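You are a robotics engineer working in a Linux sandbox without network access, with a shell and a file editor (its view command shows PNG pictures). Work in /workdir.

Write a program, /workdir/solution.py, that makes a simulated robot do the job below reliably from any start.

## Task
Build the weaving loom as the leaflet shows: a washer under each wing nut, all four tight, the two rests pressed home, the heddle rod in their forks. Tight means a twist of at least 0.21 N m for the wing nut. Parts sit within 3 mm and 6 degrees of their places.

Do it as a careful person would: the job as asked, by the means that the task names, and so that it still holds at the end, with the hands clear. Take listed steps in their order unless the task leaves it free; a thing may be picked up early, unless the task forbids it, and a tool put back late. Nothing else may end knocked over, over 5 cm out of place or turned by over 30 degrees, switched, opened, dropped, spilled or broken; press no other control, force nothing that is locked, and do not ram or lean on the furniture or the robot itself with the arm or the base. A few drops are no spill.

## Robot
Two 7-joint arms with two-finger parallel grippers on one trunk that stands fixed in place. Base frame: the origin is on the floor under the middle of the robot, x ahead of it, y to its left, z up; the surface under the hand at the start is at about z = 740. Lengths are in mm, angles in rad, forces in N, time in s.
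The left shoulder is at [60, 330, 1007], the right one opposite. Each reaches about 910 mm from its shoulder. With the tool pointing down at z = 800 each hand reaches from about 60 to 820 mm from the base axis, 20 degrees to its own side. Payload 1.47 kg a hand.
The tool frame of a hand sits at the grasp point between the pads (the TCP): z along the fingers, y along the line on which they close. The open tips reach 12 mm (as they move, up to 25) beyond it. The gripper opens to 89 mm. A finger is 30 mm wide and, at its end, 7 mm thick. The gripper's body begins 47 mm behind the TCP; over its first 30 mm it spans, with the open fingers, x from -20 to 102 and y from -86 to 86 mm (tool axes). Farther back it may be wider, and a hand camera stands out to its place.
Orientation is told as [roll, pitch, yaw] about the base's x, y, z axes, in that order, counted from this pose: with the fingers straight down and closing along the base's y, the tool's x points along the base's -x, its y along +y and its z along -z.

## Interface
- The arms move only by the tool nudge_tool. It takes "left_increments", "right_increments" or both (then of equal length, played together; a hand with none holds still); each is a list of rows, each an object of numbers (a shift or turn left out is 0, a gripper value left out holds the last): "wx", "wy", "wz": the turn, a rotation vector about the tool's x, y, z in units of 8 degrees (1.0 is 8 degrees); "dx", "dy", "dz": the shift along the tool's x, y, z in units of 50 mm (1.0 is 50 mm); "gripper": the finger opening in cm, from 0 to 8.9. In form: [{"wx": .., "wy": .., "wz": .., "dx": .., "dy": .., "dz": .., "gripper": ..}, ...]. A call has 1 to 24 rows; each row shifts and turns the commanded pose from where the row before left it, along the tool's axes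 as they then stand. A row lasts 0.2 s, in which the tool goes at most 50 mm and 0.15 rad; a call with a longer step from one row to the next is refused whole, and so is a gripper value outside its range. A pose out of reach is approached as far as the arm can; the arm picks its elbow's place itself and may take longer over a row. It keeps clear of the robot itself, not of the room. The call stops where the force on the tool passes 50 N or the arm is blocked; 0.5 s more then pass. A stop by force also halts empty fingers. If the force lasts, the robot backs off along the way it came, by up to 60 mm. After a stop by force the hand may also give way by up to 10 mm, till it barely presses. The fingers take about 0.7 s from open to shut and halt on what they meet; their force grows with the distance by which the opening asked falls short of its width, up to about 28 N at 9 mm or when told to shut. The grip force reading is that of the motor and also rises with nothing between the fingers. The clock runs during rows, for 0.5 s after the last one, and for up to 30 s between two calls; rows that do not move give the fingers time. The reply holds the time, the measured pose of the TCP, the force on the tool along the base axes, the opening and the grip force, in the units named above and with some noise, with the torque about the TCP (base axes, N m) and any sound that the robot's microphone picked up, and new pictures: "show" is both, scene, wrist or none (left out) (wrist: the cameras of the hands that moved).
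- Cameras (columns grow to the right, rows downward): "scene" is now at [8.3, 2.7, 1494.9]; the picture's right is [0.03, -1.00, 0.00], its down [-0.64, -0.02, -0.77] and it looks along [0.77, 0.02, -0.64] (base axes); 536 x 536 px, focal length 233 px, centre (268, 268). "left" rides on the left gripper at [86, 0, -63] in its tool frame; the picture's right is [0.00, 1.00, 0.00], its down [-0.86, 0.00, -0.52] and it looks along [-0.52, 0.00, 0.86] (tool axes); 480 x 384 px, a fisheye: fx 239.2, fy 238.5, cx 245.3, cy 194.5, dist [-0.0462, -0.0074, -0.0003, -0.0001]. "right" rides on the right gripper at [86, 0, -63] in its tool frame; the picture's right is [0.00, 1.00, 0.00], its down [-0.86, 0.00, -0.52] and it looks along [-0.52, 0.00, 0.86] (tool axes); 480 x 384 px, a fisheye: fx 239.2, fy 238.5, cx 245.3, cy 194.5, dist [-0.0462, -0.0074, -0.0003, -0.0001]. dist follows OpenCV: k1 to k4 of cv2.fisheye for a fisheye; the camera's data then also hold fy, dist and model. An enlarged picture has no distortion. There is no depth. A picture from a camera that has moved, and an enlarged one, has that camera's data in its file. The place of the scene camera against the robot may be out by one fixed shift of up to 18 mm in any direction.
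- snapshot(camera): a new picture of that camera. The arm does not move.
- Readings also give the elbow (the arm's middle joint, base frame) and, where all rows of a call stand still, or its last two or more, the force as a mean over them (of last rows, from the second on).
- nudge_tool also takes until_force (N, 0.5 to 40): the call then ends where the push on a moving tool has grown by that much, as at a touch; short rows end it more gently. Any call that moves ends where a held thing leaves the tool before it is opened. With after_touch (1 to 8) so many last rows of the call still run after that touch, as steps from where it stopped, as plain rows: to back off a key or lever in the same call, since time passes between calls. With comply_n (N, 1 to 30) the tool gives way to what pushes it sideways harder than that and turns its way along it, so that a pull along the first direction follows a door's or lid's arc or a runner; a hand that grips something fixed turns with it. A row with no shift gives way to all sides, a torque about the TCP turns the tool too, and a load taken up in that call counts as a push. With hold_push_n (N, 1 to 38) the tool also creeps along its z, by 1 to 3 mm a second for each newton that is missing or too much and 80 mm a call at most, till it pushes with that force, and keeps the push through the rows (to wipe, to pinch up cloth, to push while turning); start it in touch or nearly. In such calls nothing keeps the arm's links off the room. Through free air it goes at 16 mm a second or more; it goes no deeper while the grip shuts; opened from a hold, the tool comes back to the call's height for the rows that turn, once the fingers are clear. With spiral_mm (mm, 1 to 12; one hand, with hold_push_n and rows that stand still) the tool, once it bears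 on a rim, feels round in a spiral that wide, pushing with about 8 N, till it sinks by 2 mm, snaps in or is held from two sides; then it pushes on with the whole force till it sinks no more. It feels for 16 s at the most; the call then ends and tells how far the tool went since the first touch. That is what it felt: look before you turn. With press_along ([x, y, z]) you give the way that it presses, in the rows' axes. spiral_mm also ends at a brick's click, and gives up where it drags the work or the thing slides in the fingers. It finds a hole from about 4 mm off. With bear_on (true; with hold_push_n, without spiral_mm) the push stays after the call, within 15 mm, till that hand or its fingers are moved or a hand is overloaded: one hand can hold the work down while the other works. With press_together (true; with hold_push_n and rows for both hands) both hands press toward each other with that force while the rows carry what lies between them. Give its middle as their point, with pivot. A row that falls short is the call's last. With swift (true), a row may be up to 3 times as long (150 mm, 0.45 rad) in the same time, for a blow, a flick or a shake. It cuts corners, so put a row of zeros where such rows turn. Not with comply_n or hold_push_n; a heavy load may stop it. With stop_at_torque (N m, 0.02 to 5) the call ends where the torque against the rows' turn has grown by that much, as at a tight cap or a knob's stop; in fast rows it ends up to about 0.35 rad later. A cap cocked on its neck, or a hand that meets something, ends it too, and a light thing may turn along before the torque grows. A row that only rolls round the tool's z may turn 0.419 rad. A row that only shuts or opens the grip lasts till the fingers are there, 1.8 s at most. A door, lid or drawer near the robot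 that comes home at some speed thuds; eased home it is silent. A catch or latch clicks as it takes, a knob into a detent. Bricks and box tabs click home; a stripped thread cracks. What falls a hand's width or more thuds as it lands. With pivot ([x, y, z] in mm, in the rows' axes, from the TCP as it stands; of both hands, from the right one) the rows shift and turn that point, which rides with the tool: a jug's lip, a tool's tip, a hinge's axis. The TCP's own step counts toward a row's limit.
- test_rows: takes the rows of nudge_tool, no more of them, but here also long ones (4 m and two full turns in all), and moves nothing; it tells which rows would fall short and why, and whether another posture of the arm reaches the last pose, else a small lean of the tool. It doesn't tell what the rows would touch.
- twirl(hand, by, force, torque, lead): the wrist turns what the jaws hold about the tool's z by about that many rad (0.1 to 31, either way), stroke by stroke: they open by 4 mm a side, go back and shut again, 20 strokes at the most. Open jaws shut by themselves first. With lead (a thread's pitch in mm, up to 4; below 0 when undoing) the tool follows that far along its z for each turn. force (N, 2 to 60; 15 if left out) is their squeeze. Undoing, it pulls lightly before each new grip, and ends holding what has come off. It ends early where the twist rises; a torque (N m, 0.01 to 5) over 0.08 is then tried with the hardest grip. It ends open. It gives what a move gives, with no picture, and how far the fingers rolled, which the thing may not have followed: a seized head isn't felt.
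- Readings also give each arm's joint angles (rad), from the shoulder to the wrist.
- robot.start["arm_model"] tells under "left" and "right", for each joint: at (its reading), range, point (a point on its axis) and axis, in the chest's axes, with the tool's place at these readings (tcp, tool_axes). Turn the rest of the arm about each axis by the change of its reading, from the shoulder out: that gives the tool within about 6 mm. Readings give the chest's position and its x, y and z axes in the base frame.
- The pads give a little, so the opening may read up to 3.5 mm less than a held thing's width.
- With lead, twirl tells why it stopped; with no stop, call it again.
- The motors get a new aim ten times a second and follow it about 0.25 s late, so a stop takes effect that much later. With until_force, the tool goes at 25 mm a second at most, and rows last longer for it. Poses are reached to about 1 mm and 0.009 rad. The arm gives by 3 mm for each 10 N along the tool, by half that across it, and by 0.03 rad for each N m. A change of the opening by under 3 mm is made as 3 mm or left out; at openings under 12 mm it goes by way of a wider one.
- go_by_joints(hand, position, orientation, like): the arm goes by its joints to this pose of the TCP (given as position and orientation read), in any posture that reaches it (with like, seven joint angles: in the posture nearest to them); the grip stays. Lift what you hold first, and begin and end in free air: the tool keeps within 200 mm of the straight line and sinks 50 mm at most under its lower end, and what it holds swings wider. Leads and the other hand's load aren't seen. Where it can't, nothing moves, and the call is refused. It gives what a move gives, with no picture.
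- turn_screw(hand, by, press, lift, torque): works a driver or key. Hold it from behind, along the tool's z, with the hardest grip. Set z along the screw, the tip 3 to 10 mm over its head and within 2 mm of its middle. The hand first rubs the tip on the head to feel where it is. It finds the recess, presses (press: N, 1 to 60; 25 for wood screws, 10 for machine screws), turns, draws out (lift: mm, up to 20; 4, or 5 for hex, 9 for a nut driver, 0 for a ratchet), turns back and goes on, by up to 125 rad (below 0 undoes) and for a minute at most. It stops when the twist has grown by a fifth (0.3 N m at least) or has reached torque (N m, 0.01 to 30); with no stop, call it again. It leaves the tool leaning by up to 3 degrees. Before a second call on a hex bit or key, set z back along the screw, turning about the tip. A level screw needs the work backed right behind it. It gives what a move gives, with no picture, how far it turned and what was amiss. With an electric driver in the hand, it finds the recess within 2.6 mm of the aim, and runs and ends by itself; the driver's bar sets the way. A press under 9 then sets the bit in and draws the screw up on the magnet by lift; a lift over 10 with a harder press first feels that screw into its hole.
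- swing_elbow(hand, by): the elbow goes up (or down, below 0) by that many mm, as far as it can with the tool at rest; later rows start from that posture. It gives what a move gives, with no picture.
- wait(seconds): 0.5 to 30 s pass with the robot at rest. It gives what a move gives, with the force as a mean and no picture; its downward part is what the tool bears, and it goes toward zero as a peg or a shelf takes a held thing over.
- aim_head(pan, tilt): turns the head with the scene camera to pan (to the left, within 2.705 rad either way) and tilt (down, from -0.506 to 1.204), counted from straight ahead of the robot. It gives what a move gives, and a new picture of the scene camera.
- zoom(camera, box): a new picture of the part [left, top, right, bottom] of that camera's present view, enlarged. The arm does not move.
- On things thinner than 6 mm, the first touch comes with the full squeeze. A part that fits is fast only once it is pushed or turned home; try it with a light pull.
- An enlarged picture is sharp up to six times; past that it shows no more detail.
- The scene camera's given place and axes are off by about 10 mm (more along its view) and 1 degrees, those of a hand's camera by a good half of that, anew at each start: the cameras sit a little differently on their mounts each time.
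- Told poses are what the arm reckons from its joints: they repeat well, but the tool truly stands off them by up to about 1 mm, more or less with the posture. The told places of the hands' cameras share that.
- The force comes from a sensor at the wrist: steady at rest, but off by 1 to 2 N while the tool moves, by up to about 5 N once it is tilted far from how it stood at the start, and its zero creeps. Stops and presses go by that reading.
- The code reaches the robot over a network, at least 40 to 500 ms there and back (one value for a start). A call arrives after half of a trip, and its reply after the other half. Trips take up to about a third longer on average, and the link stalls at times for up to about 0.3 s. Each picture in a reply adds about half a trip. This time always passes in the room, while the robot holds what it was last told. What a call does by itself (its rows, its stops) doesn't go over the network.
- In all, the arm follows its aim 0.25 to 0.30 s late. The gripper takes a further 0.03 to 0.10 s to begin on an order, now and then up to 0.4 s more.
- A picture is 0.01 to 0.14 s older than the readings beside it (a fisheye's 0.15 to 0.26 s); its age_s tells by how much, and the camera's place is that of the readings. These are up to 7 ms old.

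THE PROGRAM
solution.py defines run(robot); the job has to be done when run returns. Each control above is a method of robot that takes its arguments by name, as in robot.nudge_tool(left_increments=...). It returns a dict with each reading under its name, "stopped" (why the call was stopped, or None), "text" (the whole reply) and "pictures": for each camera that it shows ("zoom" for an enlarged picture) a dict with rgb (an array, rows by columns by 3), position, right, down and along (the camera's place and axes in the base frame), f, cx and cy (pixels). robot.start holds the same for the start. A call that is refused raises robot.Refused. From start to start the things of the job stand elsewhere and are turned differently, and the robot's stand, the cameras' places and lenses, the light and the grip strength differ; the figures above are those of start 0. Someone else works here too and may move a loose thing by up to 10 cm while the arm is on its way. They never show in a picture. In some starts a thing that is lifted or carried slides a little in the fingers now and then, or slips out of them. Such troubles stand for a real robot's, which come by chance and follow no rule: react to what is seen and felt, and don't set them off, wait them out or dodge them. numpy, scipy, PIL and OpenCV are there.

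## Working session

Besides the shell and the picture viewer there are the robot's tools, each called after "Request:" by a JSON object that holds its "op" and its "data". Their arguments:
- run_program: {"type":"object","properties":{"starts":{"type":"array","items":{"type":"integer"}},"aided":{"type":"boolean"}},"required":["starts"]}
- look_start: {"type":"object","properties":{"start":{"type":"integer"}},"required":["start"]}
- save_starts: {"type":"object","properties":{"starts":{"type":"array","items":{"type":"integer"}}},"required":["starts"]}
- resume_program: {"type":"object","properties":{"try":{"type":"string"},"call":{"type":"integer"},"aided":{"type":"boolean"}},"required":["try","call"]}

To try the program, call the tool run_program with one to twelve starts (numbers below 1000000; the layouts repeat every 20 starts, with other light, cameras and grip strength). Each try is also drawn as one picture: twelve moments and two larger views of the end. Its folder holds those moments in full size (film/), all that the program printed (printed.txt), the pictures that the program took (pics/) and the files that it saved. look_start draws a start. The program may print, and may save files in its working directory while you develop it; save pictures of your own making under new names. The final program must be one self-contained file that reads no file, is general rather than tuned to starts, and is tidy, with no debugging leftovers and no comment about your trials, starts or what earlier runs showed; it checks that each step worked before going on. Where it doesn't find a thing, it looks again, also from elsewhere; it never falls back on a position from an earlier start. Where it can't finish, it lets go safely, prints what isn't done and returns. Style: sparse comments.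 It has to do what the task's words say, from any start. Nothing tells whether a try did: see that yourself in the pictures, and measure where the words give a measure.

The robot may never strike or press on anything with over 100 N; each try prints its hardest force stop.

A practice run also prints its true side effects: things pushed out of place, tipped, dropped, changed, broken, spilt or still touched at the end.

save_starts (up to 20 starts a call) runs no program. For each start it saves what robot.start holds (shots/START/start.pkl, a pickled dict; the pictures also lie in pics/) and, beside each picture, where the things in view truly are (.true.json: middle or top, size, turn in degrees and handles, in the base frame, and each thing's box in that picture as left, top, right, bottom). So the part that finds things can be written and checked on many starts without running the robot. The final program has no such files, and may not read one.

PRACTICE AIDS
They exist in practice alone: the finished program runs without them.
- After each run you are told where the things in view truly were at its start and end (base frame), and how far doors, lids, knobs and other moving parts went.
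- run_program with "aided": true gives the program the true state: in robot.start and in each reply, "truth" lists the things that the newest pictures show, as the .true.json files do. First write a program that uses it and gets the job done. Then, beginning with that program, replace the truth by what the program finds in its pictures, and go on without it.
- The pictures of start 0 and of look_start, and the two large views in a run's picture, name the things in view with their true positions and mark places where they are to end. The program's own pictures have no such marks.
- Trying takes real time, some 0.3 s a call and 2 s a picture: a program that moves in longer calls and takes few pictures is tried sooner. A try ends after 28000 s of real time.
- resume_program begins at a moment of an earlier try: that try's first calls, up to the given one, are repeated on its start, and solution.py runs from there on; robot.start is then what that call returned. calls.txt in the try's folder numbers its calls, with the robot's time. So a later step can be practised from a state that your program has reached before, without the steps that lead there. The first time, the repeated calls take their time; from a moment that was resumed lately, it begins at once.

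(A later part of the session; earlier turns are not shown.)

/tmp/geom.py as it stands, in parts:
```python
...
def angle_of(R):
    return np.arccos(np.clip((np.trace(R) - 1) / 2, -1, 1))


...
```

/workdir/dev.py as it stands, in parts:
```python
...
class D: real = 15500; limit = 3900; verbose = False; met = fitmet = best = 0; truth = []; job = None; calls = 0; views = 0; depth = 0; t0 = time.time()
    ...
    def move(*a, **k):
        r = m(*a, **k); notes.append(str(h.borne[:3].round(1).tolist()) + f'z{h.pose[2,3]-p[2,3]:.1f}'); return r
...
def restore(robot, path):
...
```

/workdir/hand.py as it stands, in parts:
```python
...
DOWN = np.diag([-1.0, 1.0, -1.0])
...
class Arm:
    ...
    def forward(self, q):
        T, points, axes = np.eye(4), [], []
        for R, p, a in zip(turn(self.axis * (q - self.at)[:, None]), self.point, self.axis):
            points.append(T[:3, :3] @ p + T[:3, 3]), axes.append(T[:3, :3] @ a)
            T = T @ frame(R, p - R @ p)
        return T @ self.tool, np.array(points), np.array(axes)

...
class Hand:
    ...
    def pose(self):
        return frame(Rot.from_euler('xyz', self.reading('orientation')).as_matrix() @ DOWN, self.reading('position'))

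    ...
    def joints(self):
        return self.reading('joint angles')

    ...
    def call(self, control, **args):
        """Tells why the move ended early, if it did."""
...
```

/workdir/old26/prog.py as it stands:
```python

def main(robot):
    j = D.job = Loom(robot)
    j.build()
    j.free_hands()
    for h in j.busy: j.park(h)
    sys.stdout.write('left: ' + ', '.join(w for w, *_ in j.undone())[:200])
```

```bash
cd /workdir && sed -n 330,650p job.py; cat prog.py
```

```text
        for angle in (last - 1.45 * np.sign(last), last):
            hand.insist(hand.follow(hand.wound(angle), pause=2))
            views.append(hand.look(top - 10 * UP, 24))
        self.refit(views, top)
        self.regard(hand)
        return views

    def set_in(self, thing, slot):
        """Looks whether a part that was let go is in its place, and counts it as built if so."""
        hand, thing.T = self.busy[0], nearer_way(self.place(thing.kind, slot), thing.T)
        self.mount(thing, slot)
        if self.gauge(self.pictures_of(hand, thing), thing.kind, slot) is None:
            thing.built = False
            raise Lost(f'a {thing.kind.name} is not in its place')

    def lay_beam(self, end):
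        carry = self.fetch(beam, either_way(self.place(beam, end)))
        hand, entry = carry.hand, STUD_TOP - RAIL_H

        def tool():
            return nearer_way(self.place(beam, end), carry.goal) @ inv(hand.grasp)

        for _ in range(3):
            self.go(hand, hand.above(shifted(tool(), (-90, 90)[end] * self.site[:3, 1]), entry + 60))
            self.regard(hand)
            tops = self.stud_tops()[[end, end + 2]]
            self.refit([hand.look(top - 10 * UP, 30) for top in tops], tops.mean(0), 3, HOLE_X)
            hand.insist(hand.move(lifted(tool(), entry + 22)))
            self.line_up(hand, tool(), entry + 3, 0.3)
            if self.ease_in(hand, lifted(tool(), entry - 7), 2, 4) and self.lower(hand, tool(), 1.0, force=7) < 6:
                self.let_go(hand, carry.release, 70)
                return self.set_in(carry.thing, end)
            self.rise(hand, entry + 20)
        raise Trouble('a beam does not go onto its studs')

    def put_washer(self, corner):
        carry = self.fetch(washer, any_way(self.stud_tops()[corner] - 6 * UP))
        hand, thing = carry.hand, carry.thing
        for _ in range(3):
            self.go(hand, hand.above(carry.goal @ inv(hand.grasp), 35))
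            self.sight_stud(hand, corner, hand.winding)
            tool = frame(rz(yaw_of(thing.T)), self.stud_tops()[corner]) @ inv(hand.grasp)
            depth = min(apply(tool, np.vstack(finger_parts(hand.opening)))[:, 2].min() - BOARD_Z - BEAM_TOP - 1, 7)
            if depth < 3.3:
                raise Trouble('a washer has slid in the fingers')
            self.line_up(hand, tool, 3, 0.3)
            if self.ease_in(hand, lifted(tool, -depth), max(depth - 4, 1.2), 4.5):
                self.let_go(hand, carry.release, 30)
                return self.set_in(thing, corner)
            self.rise(hand, 25)
        raise Trouble('a washer does not go onto its stud')

    def start_nut(self, corner):
        """Sets a wing nut on the stud and screws it on, or first stands one on its foot."""
        goals = any_way(self.stud_tops()[corner])
        if not self.planner.cheapest(self.loose(nut, upright), lambda thing: goals, [NUT_WINGS]):
            return self.put(self.fetch(nut, self.planner.upright_goals()))
        carry = self.fetch(nut, goals, [NUT_WINGS], upright)
        hand, thing = carry.hand, carry.thing
        for _ in range(3):
            self.go(hand, hand.above(carry.goal @ inv(carry.grasp), 30))
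            if self.gauge(self.sight_stud(hand, corner, 1.8)[1:], washer, corner) is None:
                raise Lost('a washer is not in its place')
            if np.linalg.norm(hand.grasp[:2, 3]) > 4.5 or not upright(thing):
                raise Trouble('a wing nut has slid in the fingers')
            tool = shifted(hand.aim, self.stud_tops()[corner] - apply(hand.aim, hand.grasp[:3, 3]))
            self.line_up(hand, tool, 2.5, 0.3)
            if self.ease_in(hand, lifted(tool, -5), 3, 3) or self.caught(hand):
                hand.load = None
                self.mount(thing, corner)
                return self.screw_on(corner, hand)
            self.rise(hand, 25)
        raise Trouble('a wing nut does not go onto its stud')

    def pinch_nut(self, corner, winding=1.8):
        """Takes a nut on its stud by the wings, with the wrist wound to about that angle."""
        thing = self.mounted(nut, corner)
        tool = frame(pointing(0), self.place(nut, corner)[:3, 3] + PINCH_Z * UP)
        hand = max(self.hands, key=lambda h: min(h.arm.slack(tool), 40) + 20 * (h in self.busy))
        self.go(hand, hand.above(tool, 35), opening=AROUND_NUT)
        views = []
        for angle in (winding - 1.5, winding):
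            hand.insist(hand.follow(hand.wound(angle), pause=2))
            views.append(hand.look(thing.middle, 26))
        self.refit(views, thing.middle, 3)
        T = self.gauge(views, nut, corner)
        if T is None:
            raise Lost('a wing nut is not to be seen on its stud')
        thing.T = frame(rz(yaw_of(T)), np.r_[self.stud_tops()[corner][:2], T[2, 3]])
        hand.insist(hand.follow(hand.rolled(-wrap(yaw_of(T) - yaw_of(hand.aim) + 0.6, np.pi) + 0.6), pause=1))
        tool = frame(hand.aim[:3, :3], thing.T[:3, 3] + PINCH_Z * UP)
        self.line_up(hand, tool, 20)
        if self.lower(hand, tool) > 2:
            raise Trouble('the hand does not get around a wing nut')
        hand.in_air = hand.felt
        hand.grip(0)
        return hand

    def grip_anew(self, hand, place):
        """Lets go of the wings, goes back by half a turn if the wrist has room for that, and pinches them again.

        Tells how much higher than at that place it had to grip to stay clear of the hub.
        """
        hand.aim = hand.pose
        back = frame(rz(yaw_of(hand.pose)) @ np.diag([1, -1, -1]), place)
        poses = [back @ frame(rz(-np.pi * k / 8)) for k in range(1 + 8 * (hand.winding < -0.3))]
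        hand.insist(hand.follow([hand.aim] + poses, pause=2, openings={0: AROUND_NUT}))
        hand.in_air = hand.felt
        for raised in (0, 2, 4):
            hand.follow([shifted(hand.aim, place + raised * UP - hand.pose[:3, 3])], pause=2, openings={2: 0})
            if 1.5 < hand.opening < 4:
                return raised
            hand.grip(AROUND_NUT)
        raise Lost('the wings of a nut are not between the fingers')

    def screw_on(self, corner, hand=None):
        """Runs a nut down by half turns and tightens it; the first nut is left loose until the frame has been checked."""
        first, hand = hand and not self.tight_nuts(), hand or self.pinch_nut(corner)
        thing, seat = self.mounted(nut, corner), self.place(nut, corner)[:3, 3]
        gap = min(thing.T[2, 3] - seat[2], 5.5)
        for _ in range(26):
            thing.fast = thing.snug and hand.wring(HOLD_DOWN, self.tightening(hand)) >= TIGHT
            if thing.fast:
                break
            start, axis = hand.winding, apply(inv(hand.pose), thing.T[:3, 3]) * [1, 1, 0]
            aside = np.linalg.norm(axis) > 1.8
            stroke = hand.rolled(min(start + 2.8, np.pi), 0.135 if gap < 1.4 or aside else 0.41, axis * aside)
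            thing.snug = bool(hand.follow(stroke, hold_push_n=4, stop_at_torque=SNUG))
            gap = max(gap - (start - hand.winding) / 6, 0)
            thing.T = frame(rz(yaw_of(hand.pose)), seat + gap * UP)
            self.mount(thing, corner)
            if thing.snug and first and gap < 1.4:
                hand.follow(hand.rolled(-0.4, 0.2))
                break
            gap += self.grip_anew(hand, seat + (gap + PINCH_Z) * UP) / 2
        else:
            raise Trouble('a wing nut does not get tight')
        thing.T = frame(rz(yaw_of(hand.pose)), seat)
        self.mount(thing, corner)
        self.let_go(hand, AROUND_NUT, 30)

    def tightening(self, hand):
        """The steps by which the pinched nut is turned on until it is tight, or is found to be loose still."""
        start, twist = hand.winding, 0.0
        while twist < TIGHT and hand.winding > -2.5 and start - hand.winding < (0.9 if twist < 0.1 else 1.8):
            yield np.clip((TIGHT + 0.04 - twist) / TWIST_PER_RAD, 0.1, 0.4) if twist else 0.2
            twist = hand.borne[3]

    def loosen_nuts(self):
        self.checked = None
        for thing in self.tight_nuts():
            hand = self.pinch_nut(thing.slot, 0.3)
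            thing.fast, thing.snug = False, True
            hand.wring(HOLD_DOWN, (-0.3, -0.7))
            self.let_go(hand, AROUND_NUT, 30)

    def put_rest(self, side):
        carry = self.fetch(rest, either_way(lifted(self.place(rest, side), 3)))
        hand, thing, snaps = carry.hand, carry.thing, carry.hand.snaps

        def tool():
            return nearer_way(self.place(rest, side), carry.goal) @ inv(hand.grasp)

        for _ in range(3):
            self.go(hand, hand.above(tool(), 55))
            middle = self.place(rest, side)[:3, 3]
            self.refit([hand.look(middle, 35)], middle, 3)
            self.regard(hand)
            self.line_up(hand, tool(), 14.5)
            if hand.snaps > snaps or self.ease_in(hand, lifted(tool(), 8), 1.5, 6) or hand.snaps > snaps or self.caught(hand):
                if hand.snaps == snaps:
                    self.lower(hand, tool(), force=15)
                thing.T, thing.fast = tool() @ hand.grasp, hand.snaps > snaps
                self.mount(thing, side)
                return self.let_go(hand, carry.release)
            self.rise(hand, 25)
        raise Trouble('a rest does not go into its holes')

    def press_rest(self, side):
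        """Presses on the fork, harder and harder, until the rest snaps home."""
        thing = self.mounted(rest, side)

        def tool():
            return frame(pointing(yaw_of(self.site)), self.place(rest, side)[:3, 3] + (REST_H + tip_depth(24)) * UP)

        hand = max(self.hands, key=lambda h: min(h.arm.slack(tool()), 40) + 20 * (h in self.busy))
        self.go(hand, hand.above(tool(), 45), opening=24)
        self.find_rest(hand, side)
        self.line_up(hand, tool(), 20)
        snaps = hand.snaps
        self.lower(hand, tool(), 2)
        for force in (12, 20, 28, 38):
            if hand.snaps == snaps:
                hand.follow([hand.aim] * 8, hold_push_n=force)
                hand.aim = hand.pose
        if hand.snaps == snaps:
            hand.shift(-16 * UP, step=0.7, until_force=40)
        self.rise(hand, 45)
        if hand.snaps > snaps or self.find_rest(hand, side) < 2:
            thing.T, thing.fast = nearer_way(self.place(rest, side), thing.T), True
            self.mount(thing, side)

    def find_rest(self, hand, side):
        """Measures a rest on its rail; tells how high it stands over its place."""
        middle = self.mounted(rest, side).middle
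        views = [hand.look(middle, 40)]
        self.refit(views, middle, 3)
        T = self.gauge(views, rest, side)
        if T is None:
            raise Lost('a rest is not in its place')
        return (T - self.place(rest, side))[2, 3]

    def put_rod(self):
        carry = self.fetch(rod, either_way(self.place(rod, 0)))
        hand = carry.hand

        def tool():
            return nearer_way(self.place(rod, 0), carry.goal) @ inv(hand.grasp)

        self.go(hand, hand.above(shifted(tool(), -70 * self.site[:3, 1]), 60))
        self.regard(hand)
        middles = np.array([self.mounted(rest, side).middle for side in (0, 1)])
        self.refit([hand.look(middle, 36) for middle in middles], middles.mean(0), 3, HOLE_X)
        hand.insist(hand.move(lifted(tool(), 40)))
        self.line_up(hand, tool(), 18, 0.4)
        if not self.ease_in(hand, tool(), 2.5, 5):
            raise Trouble('the rod does not go into the forks')
        self.let_go(hand, carry.release, 70)
        self.set_in(carry.thing, 0)

    def undone(self):
        """What is still to do, in order: words, step and its arguments."""
        if self.site is None:
            yield 'find the parts', self.begin
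            return
        for side in range(2):
            if not self.mounted(rail, side):
                yield f'lay rail {side + 1}', self.lay_rail
        count, tight = self.stage
        if len(self.bench.all(rail, built=True)) == 2:
            if self.checked is None or (self.checked != self.stage and (count in (2, 8, 9, 12, len(PLACES)) and tight in (0, 4) or tight == 1)):
                yield 'check the frame', self.check
            elif self.checked == self.stage and (self.askew() or self.out_of_reach()):
                yield 'square the frame', self.square
        for end in range(2):
            if not self.mounted(beam, end):
                yield f'lay beam {end + 1}', self.lay_beam, end
        for corner in (0, 2, 1, 3):
            if not self.mounted(washer, corner):
                yield f'put on washer {corner + 1}', self.put_washer, corner
        for corner in range(4):
            if not self.mounted(nut, corner):
                yield f'screw on wing nut {corner + 1}', self.start_nut, corner
            elif not self.mounted(nut, corner).fast:
                yield f'tighten wing nut {corner + 1}', self.screw_on, corner
        for side in range(2):
            if not self.mounted(rest, side):
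                yield f'set in rest {side + 1}', self.put_rest, side
            elif not self.mounted(rest, side).fast:
                yield f'press home rest {side + 1}', self.press_rest, side
        if not self.mounted(rod, 0):
            yield 'lay the heddle rod in the forks', self.put_rod

    def free_hands(self):
        for hand in self.hands:
            if hand.load and not hand.load.built:
                self.put_back(hand)
            elif hand.opening < 85:
                hand.load = None
                hand.grip(max(hand.opening + 5, AROUND_NUT * (hand.opening < 12)))
            if hand.pose[2, 3] < SWING_Z:
                self.rise(hand, 50)

    def build(self):
        """Does step after step; after a mishap it puts down what it holds and looks at everything anew."""
        tries, mishaps, upset = Counter(), Counter(), False
        while True:
            words, step, *arguments = next(self.undone(), (None, None))
            count = self.site is not None and len(self.built())
            tries[words, upset, count] += 1
            if step is None or tries[words, upset, count] > 12 or self.state['time_s'] > PATIENCE_S:
                return
            self.strictness = max(1 - 0.1 * mishaps[count], 0.6)
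            try:
                if upset:
                    self.free_hands()
                    if self.site is not None:
                        self.survey()
                else:
                    step(*arguments)
                upset = False
            except MISHAPS as trouble:
                print(trouble)
                mishaps[count] += 1
                upset = True

    def withdraw(self):
        for _ in range(3):
            try:
                self.free_hands()
                for hand in self.busy:
                    self.park(hand)
                return
            except MISHAPS as trouble:
                print(trouble)


def run(robot):
    loom = Loom(robot)
    loom.build()
    loom.withdraw()
    left = [words for words, *_ in loom.undone()]
    print('Not done: ' + ', '.join(left) if left else 'The loom is built.')

def drop(j, p):
    carry = j.fetch(washer, any_way(p + 6 * UP), suits=lambda t: abs(t.T[2, 3] - BOARD_Z - 8) < 3); hand, thing = carry.hand, carry.thing
    tool = carry.goal @ inv(hand.grasp)
    j.go(hand, hand.above(tool, 35)); j.lower(hand, tool, 1.0); j.let_go(hand, 32, 42)
    thing.T, thing.studied = frame(p=p), False; say('FLAT', p.round())
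    return thing

def washer_trial(robot, k):
    j = Loom(robot); j.begin(); out = []; rng = np.random.default_rng(k); b = j.bench
    global INSIDE_EDGE, DRAG_N
    DRAG_N = (8, 12)[k % 2]
    for n, where in enumerate((('board', 'board', 'board'), ('table', 'board'), ('rail', 'board'))[k % 3]):
        INSIDE_EDGE = (2.8, 2.0, 1.4)[(n + k // 3) % 3]
        if where == 'board':
            spots = [apply(b.board, [x, y, 0]) for x in (-150, -120) for y in range(-200, 301, 50)]
            spots = [p for p in spots if min(t.gap(p)[0] for t in b.things) > 38]
        elif where == 'table':
            spots = [apply(b.board, [x, y, -9]) for x in (-230, -270) for y in (150, 250, 350)]; spots = [p for p in spots if min(t.gap(p)[0] for t in b.things) > 38]
        else:
            spots = [apply(t.T, [s * 60, 0, RAIL_H]) for t in b.all(rail) for s in (1, -1)]
            spots = sorted(spots, key=lambda p: p[0])[:1]
        p = spots[rng.integers(len(spots))]
        try:
            thing = drop(j, p)
            if where != 'board' and 'Fake' not in str(robot):
                j.survey(); thing = min(b.all(washer), key=lambda t: np.linalg.norm(t.middle - p))
                say('FOUND', thing.middle.round(1), len(b.all(washer)))
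            carry = j.fetch(washer, j.planner.resting_goals(thing), suits=lambda t: t is thing)
            j.put(carry); out.append(where + ' ok')
        except Trouble as e:
            print(e); out.append(where + ' ' + str(e)); j.free_hands(); j.survey()
        if now() > 260: break
    sys.stdout.write(str(out))

def way_trial(robot):
    j = Loom(robot); j.begin(); out = []
    for n in range(2):
        place = j.site @ frame(p=[HOLE_X, 0, RAIL_H + 3]) @ QUARTER
        try:
            carry = j.fetch(rest, either_way(place)); hand = carry.hand
            tool = nearer_way(place, carry.goal) @ inv(hand.grasp)
            j.go(hand, hand.above(tool, 55)); say('THERE', (hand.pose - hand.above(tool, 55))[:3, 3].round(1), hand.joints.round(2))
            j.put_back(hand); j.planner.failed.append((hand, carry.tool)); out.append('ok')
            j.bench.things.remove(carry.thing)
        except Trouble as e:
            print(e); out.append(str(e)); j.free_hands(); j.survey()
    sys.stdout.write(str(out))

_call1 = Hand.call
def _call(h, control, **k):
    try: return _call1(h, control, **k)
    except Refusal as e: say('REFUSAL', control, str(e)[:200], h.joints.round(2), np.round(k.get('like', 0), 2)); raise
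Hand.call = _call

def main(robot):
    D.limit = 430
    if START >= 940 or os.environ.get('W'): return washer_trial(robot, max(START, 0) + getattr(D, 'n', 0))
    if 0 <= START < 280: return way_trial(robot)
    _run0(robot)
    sys.stdout.write('left: ' + ', '.join(w for w, *_ in D.job.undone())[:200])
```

```bash
cd /workdir && ls runs | tail -30 && for r in runs/031_start2*; do echo == $r; grep -nE 'REFUSAL|PRINT|THERE|BUG|END' $r/dev.log | cut -c1-330; done; cat dev.py | sed -n 1,191p
```

```text
028_start915
029_start261
029_start263
029_start264
029_start266
029_start267
029_start268
029_start269
029_start271
029_start274
029_start277
029_start278
029_start935
030_start263
030_start266
030_start269
030_start274
030_start277
031_start266
031_start269
031_start277
031_start940
031_start941
031_start942
031_start943
031_start944
031_start945
031_start946
031_start947
031_start948
== runs/031_start266
24: 103.3 #74 REFUSAL go_by_joints it found no way there; nothing moved [ 0.55  0.85  0.12  1.21  0.57  0.32 -0.73] [ 0.81  1.16  0.27  1.01  1.47 -0.94 -1.19]
25: 115.1 #80 REFUSAL go_by_joints it found no way there; nothing moved [ 0.47  0.45  0.12  1.67  0.69  0.05 -0.53] [ 0.81  1.16  0.27  1.01  1.47 -0.94 -1.19]
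26: 117.9 #81 PRINT it found no way there; nothing moved [88.9, 40.2]
52: 209.9 #140 REFUSAL go_by_joints it found no way there; nothing moved [ 0.55  0.86  0.12  1.19  0.57  0.32 -0.74] [ 0.82  1.17  0.28  0.98  1.48 -0.95 -1.21]
53: 220.9 #146 REFUSAL go_by_joints it found no way there; nothing moved [ 0.47  0.46  0.11  1.66  0.69  0.05 -0.53] [ 0.82  1.17  0.28  0.98  1.48 -0.95 -1.21]
54: 223.8 #147 PRINT it found no way there; nothing moved [88.9, 40.2]
71: 260.3 #184 END real 923 cpu 48
== runs/031_start269
24: 107.9 #71 REFUSAL go_by_joints it found no way there; nothing moved [0.26 0.78 0.16 1.44 1.17 0.01 0.  ] [ 0.78  1.04  0.13  1.19  1.47 -0.81 -1.1 ]
25: 118.7 #77 REFUSAL go_by_joints it found no way there; nothing moved [ 0.47  0.39  0.03  1.76  0.69  0.13 -0.48] [ 0.78  1.04  0.13  1.19  1.47 -0.81 -1.1 ]
26: 121.4 #78 PRINT it found no way there; nothing moved [88.8, 40.0]
52: 229.6 #142 THERE [-0.9 -0.3  0.2] [ 0.51  0.72  0.11  1.5  -1.    0.51 -1.76]
55: 245.0 #151 END real 826 cpu 41
== runs/031_start277
24:  99.1 #70 REFUSAL go_by_joints it found no way there; nothing moved [ 0.37  0.72  0.18  1.49  0.74  0.07 -1.18] [ 0.86  1.14  0.18  1.08  1.41 -0.94 -1.06]
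25: 102.7 #72 THERE [0.2 0.8 0.5] [ 0.89  1.19  0.12  1.07  1.41 -0.92 -0.99]
27: 103.7 #74  REFUSAL go_by_joints it found no way there; nothing moved [ 0.88  1.13  0.13  1.09  1.44 -0.92 -1.04] [ 0.38  0.72  0.17  1.49  0.73  0.08 -1.15]
35: 143.1 #97 REFUSAL go_by_joints it found no way there; nothing moved [ 0.44  0.6  -0.    1.7   1.08 -0.15  0.15] [ 0.84  1.12  0.22  1.04  1.49 -0.93 -1.16]
36: 153.2 #103 REFUSAL go_by_joints it found no way there; nothing moved [ 0.5   0.44  0.06  1.68  0.69  0.07 -0.49] [ 0.84  1.12  0.22  1.04  1.49 -0.93 -1.16]
37: 155.9 #104 PRINT it found no way there; nothing moved [88.7, 40.0]
52: 189.3 #139 END real 698 cpu 39
import pickle, os, time, traceback, functools, sys, io
np.set_printoptions(precision=2, suppress=True, linewidth=200)
_LOG = open('dev.log', 'w')
_PKL = open('log.pkl', 'wb')
class D: real = 15500; limit = 3900; verbose = False; met = fitmet = best = 0; truth = []; job = None; calls = 0; views = 0; depth = 0; t0 = time.time()
def now(): return D.job.state['time_s'] if D.job else 0
def say(*a):
    print(f'{now():6.1f} #{D.calls}' + ' ' * D.depth, *a, file=_LOG, flush=True)
import re as _re
START = int(_re.search(r'start(\d+)', os.getcwd()).group(1)) if _re.search(r'start(\d+)', os.getcwd()) else -1
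def six(T):
    return np.r_[T[:3,3], Rot.from_matrix(T[:3,:3]).as_rotvec()*100]
def pose_text(T):
    return f'{T[:3,3].round(1)} yaw {np.degrees(np.arctan2(T[1,0],T[0,0])):.1f} tilt {np.degrees(np.arccos(np.clip(T[2,2],-1,1))):.1f}'
def brief(a):
    if isinstance(a, Thing): return f'<{a.kind.name} {pose_text(a.T)}>'
    if isinstance(a, (Hand, Kind)): return a.name
    if isinstance(a, Carry):
        e = a.goal @ inv(a.grasp); lean = lambda T: np.degrees(np.arcsin(T[2,0])).round()
        return f'<{a.thing.middle.round()} {a.hand.name} c{a.cost:.1f} w{a.grip.width:.0f}+{a.opening-a.grip.width:.0f} p{lean(a.tool):.0f}/r{np.degrees(np.arcsin(a.tool[2,1])):.0f}->p{lean(e):.0f} {a.goal[:3,3].round()}>'
    if isinstance(a, np.ndarray): return str(a[:3,3].round(1)) if a.shape == (4,4) else str(a.round(2).tolist()) if a.size < 10 else '..'
    if isinstance(a, tuple): return '(' + ' '.join(map(brief, a)) + ')'
    if isinstance(a, (list, View, dict)): return '..'
    if isinstance(a, float): return f'{a:.2f}'
    return str(a) if not hasattr(a, '__dict__') else ''
def rep(h, tag=''):
    say(tag, h.pose[:3,3], 'aim', (h.aim-h.pose)[:3,3].round(1), 'w', h.opening, 'F', h.reading('wrist_force'), 'M', h.reading('ft_torque')[2], 'J7', h.joints[6])
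def trace(cls, name, after=None, quiet=False):
    f = getattr(cls, name)
    @functools.wraps(f)
    def g(self, *a, **k):
        if not quiet: say(name, *map(brief, a)); D.depth += 1
        t = time.process_time()
        try: r = f(self, *a, **k)
        finally: D.depth -= not quiet
        if after: after(self, r, *a, **k)
        elif quiet: say(name, *map(brief, a), '->', brief(r), f'{time.process_time()-t:.1f}s')
        return r
    setattr(cls, name, g)
def world():
    return [(t.kind.name, t.T.copy(), t.built and (t.slot, t.offset, t.fast)) for t in D.job.bench.things] if D.job and D.job.bench else []
def _zoomed(h, v, *a):
    v.id = D.views; D.views += 1
    pickle.dump(dict(tag='view', id=v.id, hand=h.name, jpg=cv2.imencode('.png', v.rgb)[1], T=v.T, told=v.told, f=v.f, c=v.c, k=v.k, cast=v.cast, tool=v.tool, opening=h.opening, time=now(), world=world()), _PKL); _PKL.flush()
def keep_world(tag):
    pickle.dump(dict(tag='world', why=tag, id=D.views, world=world(), fix={h.name:(h.fix,h.cast,h.mount) for h in D.job.hands}), _PKL); _PKL.flush()
trace(Hand, 'zoom', _zoomed, True)
def _called(h, r, control, **k):
    extra = [l for l in h.state['text'].split('\n') if not _re.match(r'(time_s|left_|right_|chest|head pan|\w+ joints allow|stopped in)', l) and l.strip() and not _re.search(r'stops so far|^hardest', l)]
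    if r or extra: say('  !', control, r, '|', ' '.join(extra)[:260], 'q', h.joints.round(1).tolist() if 'lean' in str(r) or 'block' in str(r) else '')
    if 'hold_push_n' in k and (r or 'stop_at_torque' not in k) or D.verbose: rep(h, '   ' + ' '.join(f'{a}={b}' for a, b in k.items() if 'incr' not in a))
trace(Hand, 'call', _called, True)
trace(Loom, 'caught', lambda s, r, h: say('caught', r, h.felt, h.in_air), True)
trace(Loom, 'grip_anew', lambda s, r, h, p: say('regrip', r, (h.pose[:3,3]-p).round(1), h.opening) if r or D.verbose or np.abs(h.pose[:3,3]-p).max() > 1.2 else None, True)
_wring0 = Hand.wring
def _wring(h, push, rolls):
    notes, p = [], h.pose
    def told():
        for r in rolls:
            notes.append(f'{h.borne.round(2).tolist()} +{r:.2f}'); yield r
        notes.append(str(h.borne.round(2).tolist()))
    try: return _wring0(h, push, told())
    finally: say('wring', h.name[0], p[:3,3].round(), *notes, 'end', h.borne[:3].round(1), (h.pose-p)[:3,3].round(1))
Hand.wring = _wring
_rub0 = Hand.rub
def _rub(h, push, by):
    p, notes, m = h.pose, [], h.move
    def move(*a, **k):
        r = m(*a, **k); notes.append(str(h.borne[:3].round(1).tolist()) + f'z{h.pose[2,3]-p[2,3]:.1f}'); return r
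    h.move = move
    try: return _rub0(h, push, by)
    finally: del h.move; say('rub', h.name[0], p[:3,3].round(1), by.round(1), *notes, 'went', (h.pose-p)[:3,3].round(1))
Hand.rub = _rub
_flat0 = Loom.find_flat
def _flat(s, h, t):
    before = t.T.copy(); B = s.bench.board.copy()
    try: return _flat0(s, h, t)
    finally:
        d = t.T[:3, 0]; edge = s.bench.solid(t.middle - 2.5 * UP + np.arange(0, 300, 0.1)[:, None] * d, [t]).argmin() / 10
        say('flat', f'v{D.views-1}', t.middle.round(1), 'd', (t.T - before)[:3, 3].round(1), 'edge', edge, 'board', (s.bench.board - B)[:2, 3].round(1), 'brink', round(s.bench.brink, 1), f'met {D.met:.2f}'); keep_world('flat')
Loom.find_flat = _flat
_locate0 = Loom.locate
def _locate(s, views):
    before = s.layout()
    try: _locate0(s, views)
    finally: say('locate', f'v{D.views-len(views)}', ((s.layout() - before) * [1, 1, 57.3, 1]).round(1))
Loom.locate = _locate
for n in ('slide_rail','loosen_nuts','survey','study','clasp','put','put_aside','put_back','push','make_room','edge_out','slide'):
    if hasattr(Loom, n): trace(Loom, n)
trace(Planner, 'first_carry', None, True)
trace(Loom, 'audit', lambda s, r: say('audit', [brief(t) for t in r], 'built', len(s.built()), (apply(inv(s.site), s.stud_tops()) - CORNERS)[2:, :2].round(1).tolist() if s.mounted(rail, 0) and s.mounted(rail, 1) else ''), True)
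trace(Loom, 'lower', lambda s, r, h, g, *a, **k: say('lower', f'{r:.2f}', 'miss', (h.pose-g)[:2,3], 'F', h.reading('wrist_force'), 'w', h.opening), True)
trace(Hand, 'grip', lambda h, r, o: say('grip', round(o,1), h.opening) if h.opening > o + 1.5 or o < 9 and h.opening < 5 else None, True)
def _fit(b, r, views, thing, *a, **k): D.met = r[1]; D.best = max(D.best, r[1])
trace(Bench, 'fit', _fit, True)
def _best(b, r, *a, **k): D.met = r[1]
trace(Bench, 'best_pose', _best, True); trace(Bench, 'held_pose', _best, True)
def wrap_measure(name):
    f = getattr(Loom, name)
    def g(self, hand, *a):
        thing = a[0] if a else hand.load
        before = thing.T.copy() if a else hand.grasp.copy(); v = D.views
        try: return f(self, hand, *a)
        finally:
            new = thing.T if a else hand.grasp
            say(name, f'v{v}', hand.name[0], brief(thing) if a else f'w {hand.opening} ' + pose_text(new), 'd', six(inv(before) @ new).round(1), f'met {D.met:.2f}'); keep_world(name)
    setattr(Loom, name, g)
wrap_measure('inspect'); wrap_measure('regard')
def _studied(s, r, thing):
    keep_world('study'); say('  ', f'v{D.views-2}', f'met {D.met:.2f}', *[brief(t) for t in s.bench.all(thing.kind) if np.linalg.norm(t.middle - thing.middle) < 2 * thing.kind.radius])
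trace(Loom, 'study', _studied, True)
def _refit(self, views, point, *a):
    before = self.site
    try: return _refit0(self, views, point, *a)
    finally: say('refit', f'v{D.views-len(views)}', (apply(self.site @ inv(before), point) - point).round(1), f'{np.degrees(yaw_of(self.site @ inv(before))):.1f} met {D.fitmet:.2f}'); keep_world('refit')
_refit0 = Loom.refit; Loom.refit = _refit
def print(*a, **k):
    if a and isinstance(a[0], Exception) and not isinstance(a[0], Trouble): say('BUG', traceback.format_exc())
    say('PRINT', *a, [h.opening for h in D.job.hands]) if 'file' not in k else __builtins__['print'](*a, **k) if isinstance(__builtins__, dict) else __builtins__.print(*a, **k)
def _stock(s, r, views):
    keep_world('stock'); say('stock', 'board', six(s.bench.board), *[six(h.fix) for h in s.hands])
    for t in s.bench.things[1:]:
        if t.kind is not washer or len(s.bench.all(washer)) < 4: say('   ', brief(t), t.built)
trace(Loom, 'take_stock', _stock, True)
def _gauged(s, r, views, kind, slot):
    if r is None and not s.mounted(kind, slot) and D.best < 0.35: return
    say('gauge', f'v{views[0].id}', kind.name, slot, f'met {D.best:.2f}', None if r is None else (r - s.place(kind, slot))[:3, 3].round(1)); keep_world('gauge')
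_gauge0 = Loom.gauge
def _gauge(s, *a):
    D.best = 0; r = _gauge0(s, *a); _gauged(s, r, *a); return r
Loom.gauge = _gauge
def _step(name):
    f = getattr(Loom, name)
    def g(s, *a):
        if D.depth_step == 0: say('STEP', name, *map(brief, a), f'r{time.time()-D.t0:.0f}')
        D.depth_step += 1
        try: r = f(s, *a)
        finally: D.depth_step -= 1
        if D.depth_step == 0:
            save(D.calls)
            if name in ('start_nut', 'screw_on', 'press_rest', 'put_rest', 'put_rod') and D.truth: truth(s.busy[0], 'nut|rail|beam|rest|rod', 300)
        return r
    setattr(Loom, name, g)
D.depth_step = 0
for n in ('begin','lay_rail','check','square','lay_beam','put_washer','start_nut','screw_on','put_rest','press_rest','put_rod'): _step(n)
_fitf = fit
def fit(*a, **k):
    r = _fitf(*a, **k); D.fitmet = r[1]; return r
class Counting:
    def __init__(self, robot): self.__dict__['robot'] = robot
    def __getattr__(self, n):
        a = getattr(self.robot, n)
        if n in ('start', 'Refused'): return a
        def g(**k):
            D.calls += 1
            if now() > D.limit or time.time() - D.t0 > D.real: raise RuntimeError('dev time limit')
            r = a(**k)
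            if r.get('truth'): D.truth = r['truth']
            return r
        return g
def truth(h, word, within=150):
    ts = D.truth if isinstance(D.truth, list) else D.truth.get('things', [])
    say('   TRUTH', *[f"{t['name'].split()[-1]} {t['centre']} y{t['yaw']} t{t['tilt']};" for t in ts if _re.search(word, t['name']) and np.linalg.norm(h.pose[:2, 3] - t['centre'][:2]) < (25 if 'nut' in t['name'] else within)])
def save(tag):
    j = D.job; path = os.path.abspath(f'state_{tag}.pkl')
    pickle.dump(dict(calls=D.calls, things=[(t.kind.name, t.T, t.built, t.studied, t.slot, t.offset, t.fast) for t in j.bench.things], snug=[t.snug for t in j.bench.things],
        hands=[dict(mount=h.mount, fix=h.fix, cast=h.cast, aim=h.aim, grasp=h.grasp, load=j.bench.things.index(h.load) if h.load else None, lens=h.lens.__dict__) for h in j.hands],
        busy=[h.name for h in j.busy], state={k: v for k, v in j.state.items() if k != 'pictures'}, extra={k: v for k, v in j.__dict__.items() if k not in ('robot','state','hands','busy','bench','planner','carry') and not callable(v)}), open(path, 'wb'))
def restore(robot, path):
    d = pickle.load(open(path, 'rb')); j = Loom.__new__(Loom); j.__dict__.update(d['extra']); j.robot = robot; j.carry = None
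    j.state = d['state']; j.state.update({k: v for k, v in robot.start.items() if k != 'pictures'})
    kinds = {k.name: k for k in (rail, beam, rod, washer, nut, rest, holders)}
    j.bench = Bench.__new__(Bench); j.bench.things = []; j.bench.brink = 599.
    for k, T, b, s, slot, offset, fast in d['things']:
        t = Thing(kinds[k], T, b); t.offset, t.fast = offset, fast; t.studied = s; t.slot = slot; j.bench.things.append(t)
    for t, s in zip(j.bench.things, d.get('snug', ())): t.snug = s
    j.bench.holders = j.bench.things[0]; j.hands = []
    for name, hd in zip(('left', 'right'), d['hands']):
        h = Hand.__new__(Hand); h.robot, h.state, h.name, h.side = robot, j.state, name, 1 if name == 'left' else -1
        h.arm = Arm(j.state['arm_model'][name], j.state['chest position']); h.__dict__.update(hd); h.rested = False; h.in_air, h.snaps = h.felt, 0; h.lens = View.__new__(View); h.lens.__dict__.update(hd['lens'])
        h.load = None if hd['load'] is None else j.bench.things[hd['load']]; j.hands.append(h)
    j.busy = [h for h in j.hands if h.name in d['busy']]; j.planner = Planner(j.bench, j.hands); D.calls = d['calls']; D.job = j
    return j
_run0 = run
_init0 = Loom.__init__
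def _init(s, robot): _init0(s, robot); D.job = s
Loom.__init__ = _init
def run(robot):
    try: main(Counting(robot))
    except Exception: say(traceback.format_exc()); sys.stdout.write('CRASH ' + traceback.format_exc().strip().split(chr(10))[-1][:150])
    say('END real', round(time.time() - D.t0), 'cpu', round(time.process_time()))
```

```bash
cd /workdir && sed -n 20,30p runs/031_start266/dev.log | cut -c1-260; ls runs/031_start266; sed -n 70,84p runs/031_start266/calls.txt | cut -c1-420; cat dry.py | sed -n 1,126p
```

```text
  82.6 #61 clasp <[ 577. -239.  757.] right c2.1 w40+14 p-26/r-0->p63 [676. 100. 772.]>
  92.7 #67  lower 0.43 miss [0.21 0.14] F [ 0.9 -0.6 -0.7] w 53.4
  94.0 #68  grip 31 40.2
  96.2 #70 regard v33 r w 40.2 [-13.2  -0.1  30.8] yaw 90.1 tilt 116.2 d [-0.1  0.8 -2.7 -0.6  0.3  0.1] met 0.74
 103.3 #74 REFUSAL go_by_joints it found no way there; nothing moved [ 0.55  0.85  0.12  1.21  0.57  0.32 -0.73] [ 0.81  1.16  0.27  1.01  1.47 -0.94 -1.19]
 115.1 #80 REFUSAL go_by_joints it found no way there; nothing moved [ 0.47  0.45  0.12  1.67  0.69  0.05 -0.53] [ 0.81  1.16  0.27  1.01  1.47 -0.94 -1.19]
 117.9 #81 PRINT it found no way there; nothing moved [88.9, 40.2]
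 117.9 #81 put_back right
 131.4 #89    ! nudge_tool stopped in row 9 (right hand): the force on the tool changed by as much as was asked; the commanded pose now lies on the row's line, as far along as the tool got |  q 
 131.4 #89  lower 1.65 miss [0.2 0.3] F [ 0.4 -0.3  0.1] w 40.2
 137.1 #92 survey
calls.txt
dev.log
film
film.png
log.pkl
pics
printed.txt
solution.py
state_48.pkl
70 96.5 s zoom
71 99.8 s nudge_tool
72 101.5 s go_by_joints
73 103.3 s go_by_joints
74 106.0 s nudge_tool
75 107.3 s nudge_tool
76 110.2 s go_by_joints
77 112.2 s go_by_joints
78 115.1 s go_by_joints
79 117.9 s nudge_tool
80 120.2 s go_by_joints
81 121.5 s go_by_joints
82 122.9 s go_by_joints
83 124.5 s go_by_joints
84 125.9 s go_by_joints
import os,sys,pickle,json,time
os.makedirs('tmp/dry',exist_ok=True); src=open('solution.py').read(); root=os.getcwd(); os.chdir('tmp/dry'); exec(compile(src,root+'/solution.py','exec')); os.chdir(root)
def truths(n):
    out=[]
    for m in [n%20]+[k for k in (20,21,40,1007) if k%20==n%20]:
      for cam in ('scene','right','left'):
        for a in json.load(open(f'shots/{m}/pics/000_{cam}.true.json'))['things']:
            if not any(b['name']==a['name'] and np.linalg.norm(np.subtract(a['centre'],b['centre']))<6 for b in out): out.append(a)
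    return out
def true_world(n):
    tr=truths(n); r=[a for a in tr if a['name']=='heddle rod'][0]
    b=Bench.__new__(Bench); b.brink=599.; b.holders=Thing(holders,frame(p=[r['centre'][0]+10,r['centre'][1]+187,749.]),True); b.things=[b.holders]
    for a in tr:
        k={'loom rail':rail,'warp beam':beam,'heddle rod':rod,'wing nut':nut,'heddle rest':rest}.get(a['name'])
        if k:
            R=rz(np.radians(a['yaw']+180))@turn([-np.radians(a['tilt']),0,0]); R=np.eye(3) if k is rod else R; t=Thing(k,frame(R,a['centre']-R@k.middle))
            h=b.height_over_support(t,())
            if abs(h)<1.5: t.T=lifted(t.T,-h)
            b.things.append(t)
    b.things+=[Thing(washer,b.board@frame(p=[x,STRIP_Y,8])) for x in (-120,-60,0,60)]
    if n<10 and os.path.exists(f'runs/016_start12{n}/state_studied.pkl'):
        b.things=[t for t in b.things if t.kind is not nut]+[Thing(nut,T) for k,T,*_ in pickle.load(open(f'runs/016_start12{n}/state_studied.pkl','rb'))['things'] if k=='wing nut']
    for x in (-150,105,50):
        if len(b.all(nut))<4: b.things.append(Thing(nut,Planner(b,[]).laid(nut,LYING[nut],apply(b.board,[x,-300,0]))))
    return b
class Fake:
    class Refused(Exception): pass
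    def __init__(s,n):
        s.start=pickle.load(open(f'shots/{n}/start.pkl','rb')); s.st=dict(s.start); s.t=0; s.strokes=0; s.twist=0; s.worst=99
        s.arm={h:Arm(s.start['arm_model'][h],s.start['chest position']) for h in ('left','right')}
        s.q={h:np.array(s.st[h+'_joint angles']) for h in s.arm}; s.aim={h:s.arm[h].forward(s.q[h])[0] for h in s.arm}
        for h in s.arm: s.tell(h)
        s.start=dict(s.st)
    def tell(s,h,stopped=None,text=''):
        T=s.arm[h].forward(s.q[h])[0]
        s.st.update({h+'_position':T[:3,3],h+'_orientation':Rot.from_matrix(T[:3,:3]@DOWN).as_euler('xyz'),h+'_joint angles':s.q[h],h+'_ft_torque':[0,0,s.twist],'time_s':s.t,'stopped':stopped,'text':text})
        return dict(s.st)
    def check(s,h):
        if D.job and D.job.bench:
            c,r=s.arm[h].balls(s.q[h]); low=c[:,2]-r<SWING_Z
            if low.any():
                g=min([(t.gap(c[low])-r[low]).min() for t in D.job.bench.things if t is not D.job.hands[h=='right'].load]+[(c[:,2]-r-D.job.bench.ground(c)).min()])
                if g<3: say('ARM NEAR',round(g))
    def nudge_tool(s,**k):
        h='left' if 'left_increments' in k else 'right'; rows=k[h+'_increments']; text=''; stopped=None; s.t+=0.8
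        assert 1<=len(rows)<=24
        for r in rows:
            d=np.array([r.get(a,0) for a in ('dx','dy','dz')])*50; w=np.array([r.get(a,0) for a in ('wx','wy','wz')])*np.radians(8); s.t+=0.2
            if np.linalg.norm(d)>50 or np.linalg.norm(w)>(0.419 if not d.any() and not w[:2].any() else 0.15): raise s.Refused(f'long row {r}')
            s.aim[h]=s.aim[h]@frame(turn(w),d); q=s.arm[h].solve(s.aim[h],s.q[h])
            if q is None: text='out of reach '+str(s.q[h].round(1)); s.aim[h]=s.arm[h].forward(s.q[h])[0]; break
            s.q[h]=q
            if getattr(D,'bearing',0): s.twist+=0.5*w[2]
            if 'gripper' in r:
                o=r['gripper']*10; s.twist=0; s.t+=0.6
                if getattr(D,'width',0) and o<D.width: o=D.width
                s.st[h+'_gripper_width']=o
        s.check(h)
        if k.get('hold_push_n')==20: text='heard: snap'
        if 'stop_at_torque' in k and abs(w[2])<0.15: stopped='torque'
        return s.tell(h,stopped,text)
    def go_by_joints(s,hand,position,orientation,like):
        a,b=s.q[hand],np.array(like); p=np.array([s.arm[hand].forward(q)[0][:3,3] for q in np.linspace(a,b,30)])
        t=np.clip((p-p[0])@(p[-1]-p[0])/max((p[-1]-p[0])@(p[-1]-p[0]),1e-6),0,1); dev=np.linalg.norm(p-p[0]-t[:,None]*(p[-1]-p[0]),axis=1).max()
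        if dev>190 or min(p[0,2],p[-1,2])-p[:,2].min()>45: say('REFUSED',dev); raise s.Refused('far')
        for q in np.linspace(a,b,8): s.q[hand]=q; s.check(hand)
        s.aim[hand]=s.arm[hand].forward(b)[0]; s.t+=1.5+np.abs(a-b).max()*1.2; D.jumps=getattr(D,'jumps',0)+1; return s.tell(hand)
def blank(h,*a):
    v=copy(h.lens); v.tool=h.pose; v.T=h.pose@h.mount; return v
Hand.zoom=blank
Bench.fit=lambda s,views,thing,*a,**k:(thing.T,1.0)
def bp(s,views,kind,middle,skip=(),guesses=(),held=False,**k):
    guess=guesses[0]
    t=Thing(kind,guess)
    if kind is nut and not held and guess[2,2]>0.68: t.T=D.job.planner.laid(nut,rz(yaw_of(guess)),t.middle)
    return t,1.0
Bench.best_pose=bp
Bench.search=lambda s,views,kind,n,*a:(s.things.extend(D.group),D.group)[1]
_st=Loom.study
def study(s,thing):
    D.group=[t for t in s.bench.all(thing.kind,built=False) if not t.studied and np.linalg.norm(t.middle-thing.middle)<2*thing.kind.radius]; _st(s,thing)
Loom.study=study
def fit(place,spread,*a,**k): place(np.zeros(len(spread))); return np.zeros(len(spread))+1e-9,1.0
def agreement(*a): return 1.0
Bench.held_pose=lambda s,views,thing,p:(thing.T,1.0)
def gauge(s,views,kind,slot):
    t=s.mounted(kind,slot); return t and t.T
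Loom.gauge=gauge
_ga=Loom.grip_anew
def grip_anew(s,*a):
    D.width=2.5
    try: return _ga(s,*a)
    finally: D.width=0
Loom.grip_anew=grip_anew
_be=Hand.wring
def wring(s,*a):
    D.bearing=1; s.in_air[2]=-a[0]
    try: return _be(s,*a)
    finally: D.bearing=0; s.in_air[2]=0
Hand.wring=wring
_cl=Loom.clasp
def clasp(s,c):
    D.width=c.grip.width
    try: return _cl(s,c)
    finally: D.width=0
Loom.clasp=clasp
Loom.survey=lambda s:None
_pf=Loom.push
def push(s,t,*a):
    T=t.T; _pf(s,t,*a); say('pushed',brief(t),(t.T-T)[:2,3].round())
    if t.kind in LYING: t.T=s.planner.laid(t.kind,rz(yaw_of(t.T))@LYING[t.kind],t.middle)
Loom.push=push
Loom.find_flat=lambda s,h,t: (setattr(t,'studied',True), say('flat',t.middle.round(1)))
_sv=save
def save(k):
    os.chdir('tmp/dry'); _sv(0); os.chdir(root)
def refine(v,s,T,*a,**k): return T,1.0
def prepare(s): s.bench=true_world(D.n); s.planner=Planner(s.bench,s.hands); s.busy=list(s.hands); [setattr(h,'aim',h.pose) for h in s.hands]
Loom.prepare=prepare
if __name__=='__main__':
  for n in eval(sys.argv[1]):
    D.n=n; D.jumps=0; _LOG=open(f'tmp/dry/{n}.log','w'); t=time.process_time(); f=Fake(n)
    try: main(f)
    except Exception: sys.stdout.write(traceback.format_exc()[-900:])
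    L=open(f'tmp/dry/{n}.log').read()
    sys.stdout.write(f"\n{n}: t {f.t:.0f} cpu {time.process_time()-t:.0f} jumps {D.jumps} "+' '.join(f'{w}:{L.count(w)}' for w in ('clasp','pushed','put_aside','PRINT','REFUSED','ARM NEAR','out of reach') if L.count(w)))
```

```bash
cd /workdir && cat mk.sh && cp prog.py prog_trials.py && cat > p_way.py <<'EOF'
def main(robot):
    j = restore(robot, '/workdir/runs/031_start266/state_48.pkl'); h = j.hands[1]; h.aim = h.pose
    a, b = h.joints, np.array([0.81, 1.16, 0.27, 1.01, 1.47, -0.94, -1.19])
    out = [str(h.arm.range.round(2).tolist()), str(a.round(2))]
    def gbj(q):
        T = h.arm.forward(q)[0]
        try: h.call('go_by_joints', hand=h.name, position=T[:3, 3].tolist(), like=q.tolist(), orientation=Rot.from_matrix(T[:3, :3] @ DOWN).as_euler('xyz').tolist()); h.aim = h.pose; return 'ok ' + str(h.joints.round(2))
        except Refusal as e: return 'refused'
    T = h.arm.forward(b)[0]
    r = h.move(T, step=25, pause=1); out.append(f'straight {r} {h.joints.round(2)} {(h.pose-T)[:3,3].round(1)} {angle_of(T[:3,:3].T@h.pose[:3,:3]):.2f} ' + h.state['text'][-400:].replace(chr(10), ' | '))
    out.append('back ' + gbj(a))
    if np.abs(h.joints - a).max() > 0.2: h.move(h.arm.forward(a)[0], step=25, pause=1); out.append(str(h.joints.round(2)))
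    for s in (0.9, 0.75, 0.5, 0.25):
        r = gbj(a + s * (b - a)); out.append(f'{s} {r}')
        if r != 'refused': out.append('on ' + gbj(b)); break
    out.append('back ' + gbj(a))
    r = h.move(*[h.arm.forward(q)[0] for q in np.linspace(h.joints, b, 16)[1:]], step=25, pause=1)
    out.append(f'path {r} {h.joints.round(2)} {(h.pose-T)[:3,3].round(1)} {angle_of(T[:3,:3].T@h.pose[:3,:3]):.2f} ' + h.state['text'][-300:].replace(chr(10), ' | '))
    sys.stdout.write('\n'.join(out))
EOF
./mk.sh p_way.py
```

```text
#!/bin/bash
./build.sh geom.py parts.py see.py bench.py hand.py plan.py work.py job.py dev.py ${1:-prog.py} && python3 -m py_compile solution.py && (python3 -m pyflakes solution.py 2>/dev/null | grep -v 'redefinition\|imported but' | head)
```

Request:
{"op": "resume_program", "data": {"try": "031_start266", "call": 72, "aided": true}}

```text
start 266: the program ran to its end; ended at 120 s after 8 calls; force stops 0; side effects: loom rest0 is still touched; picture: runs/032_start266/film.png
truly, at the start (base frame, mm): loom rail middle [639.0, 265.0, 773.0], turned 0.0 degrees; warp beam middle [651.0, 317.0, 761.0], turned 180.0 degrees; warp beam middle [583.0, 472.0, 761.0], turned -167.0 degrees; steel washer middle [519.0, -175.0, 758.0], turned -90.0 degrees; steel washer middle [579.0, -175.0, 758.0], turned -90.0 degrees; steel washer middle [639.0, -175.0, 758.0], turned -90.0 degrees; heddle rod middle [629.0, -117.0, 760.0], turned -90.0 degrees; heddle rest middle [576.0, -240.0, 757.0], turned 133.0 degrees; heddle rest middle [588.0, -317.0, 757.0], turned 12.0 degrees; wing nut middle [671.0, -357.0, 755.0], turned 60.0 degrees; wing nut middle [742.0, -216.0, 754.0], turned -79.0 degrees; wing nut middle [714.0, -266.0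, 754.0], turned 171.0 degrees; wing nut middle [487.0, -262.0, 754.0], turned 166.0 degrees; loom rail middle [542.0, 125.0, 773.0], turned 28.0 degrees; work board middle [639.0, 70.0, 751.0], turned -90.0 degrees
truly, at the end (base frame, mm): loom rail middle [639.0, 265.0, 773.0], turned 0.0 degrees; warp beam middle [651.0, 317.0, 761.0], turned 180.0 degrees; warp beam middle [583.0, 472.0, 761.0], turned -167.0 degrees; steel washer middle [519.0, -175.0, 758.0], turned -90.0 degrees; steel washer middle [579.0, -175.0, 758.0], turned -90.0 degrees; steel washer middle [639.0, -175.0, 758.0], turned -90.0 degrees; steel washer middle [699.0, -175.0, 758.0], turned -90.0 degrees; heddle rod middle [629.0, -117.0, 760.0], turned -90.0 degrees; heddle rest middle [679.0, 98.0, 859.0], turned 90.0 degrees; heddle rest middle [588.0, -317.0, 757.0], turned 12.0 degrees; wing nut middle [671.0, -357.0, 755.0], turned 60.0 degrees; wing nut middle [742.0, -216.0, 754.0], turned -79.0 degrees; wing nut middle [714.0, -266.0, 754.0], turned 171.0 degrees; wing nut middle [487.0, -262.0, 754.0], turned 166.0 degrees; loom rail middle [542.0, 125.0, 773.0], turned 28.0 degrees; work board middle [639.0, 70.0, 751.0], turned -90.0 degrees
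[[-3.05, 3.05], [-2.02, 2.06], [-3.05, 3.05], [-0.05, 3.16], [-3.05, 3.05], [-1.66, 3.11], [-3.05, 3.05]]
[ 0.41  0.72  0.06  1.28  0.18  0.96 -0.57]
straight None [ 1.61  1.28 -1.14  1.71  0.45  0.03  0.88] [0.2 0.  0.1] 0.00 , 0.9, 1.6] | right_ft_torque: [-0.04, 0.46, -0.11] | right_gripper_width: 40.2 | right_grip_force: 23.8 | right_joint angles: [1.606, 1.281, -1.145, 1.709, 0.449, 0.03, 0.876] | right_elbow: [98.1, -40.9, 1070.1] | right joints allow a turn about the tool's z of: [2.618, -5.236] | chest position: [-0.3, -0.1, 1007.0] | chest axes: [[1.0, 0.0, 0.0], [0.0, 1.0, 0.0], [0.0, 0.0, 1.0]] | head pan, tilt: [0.112, 1.012]
back ok [ 0.41  0.72  0.06  1.28  0.18  0.96 -0.57]
0.9 refused
0.75 refused
0.5 ok [ 0.6   0.94  0.18  1.15  0.77 -0.   -0.83]
on refused
back ok [ 0.41  0.72  0.05  1.29  0.19  0.96 -0.57]
path None [ 1.67  1.52 -1.3   1.61  1.16  0.2   0.39] [0.5 1.7 0.5] 0.01 ght_joint angles: [1.672, 1.517, -1.299, 1.609, 1.155, 0.199, 0.393] | right_elbow: [81.1, -33.1, 1009.1] | right joints allow a turn about the tool's z of: [2.618, -5.236] | chest position: [-0.3, -0.1, 1007.0] | chest axes: [[1.0, 0.0, 0.0], [0.0, 1.0, 0.0], [0.0, 0.0, 1.0]] | head pan, tilt: [0.112, 1.012]
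```

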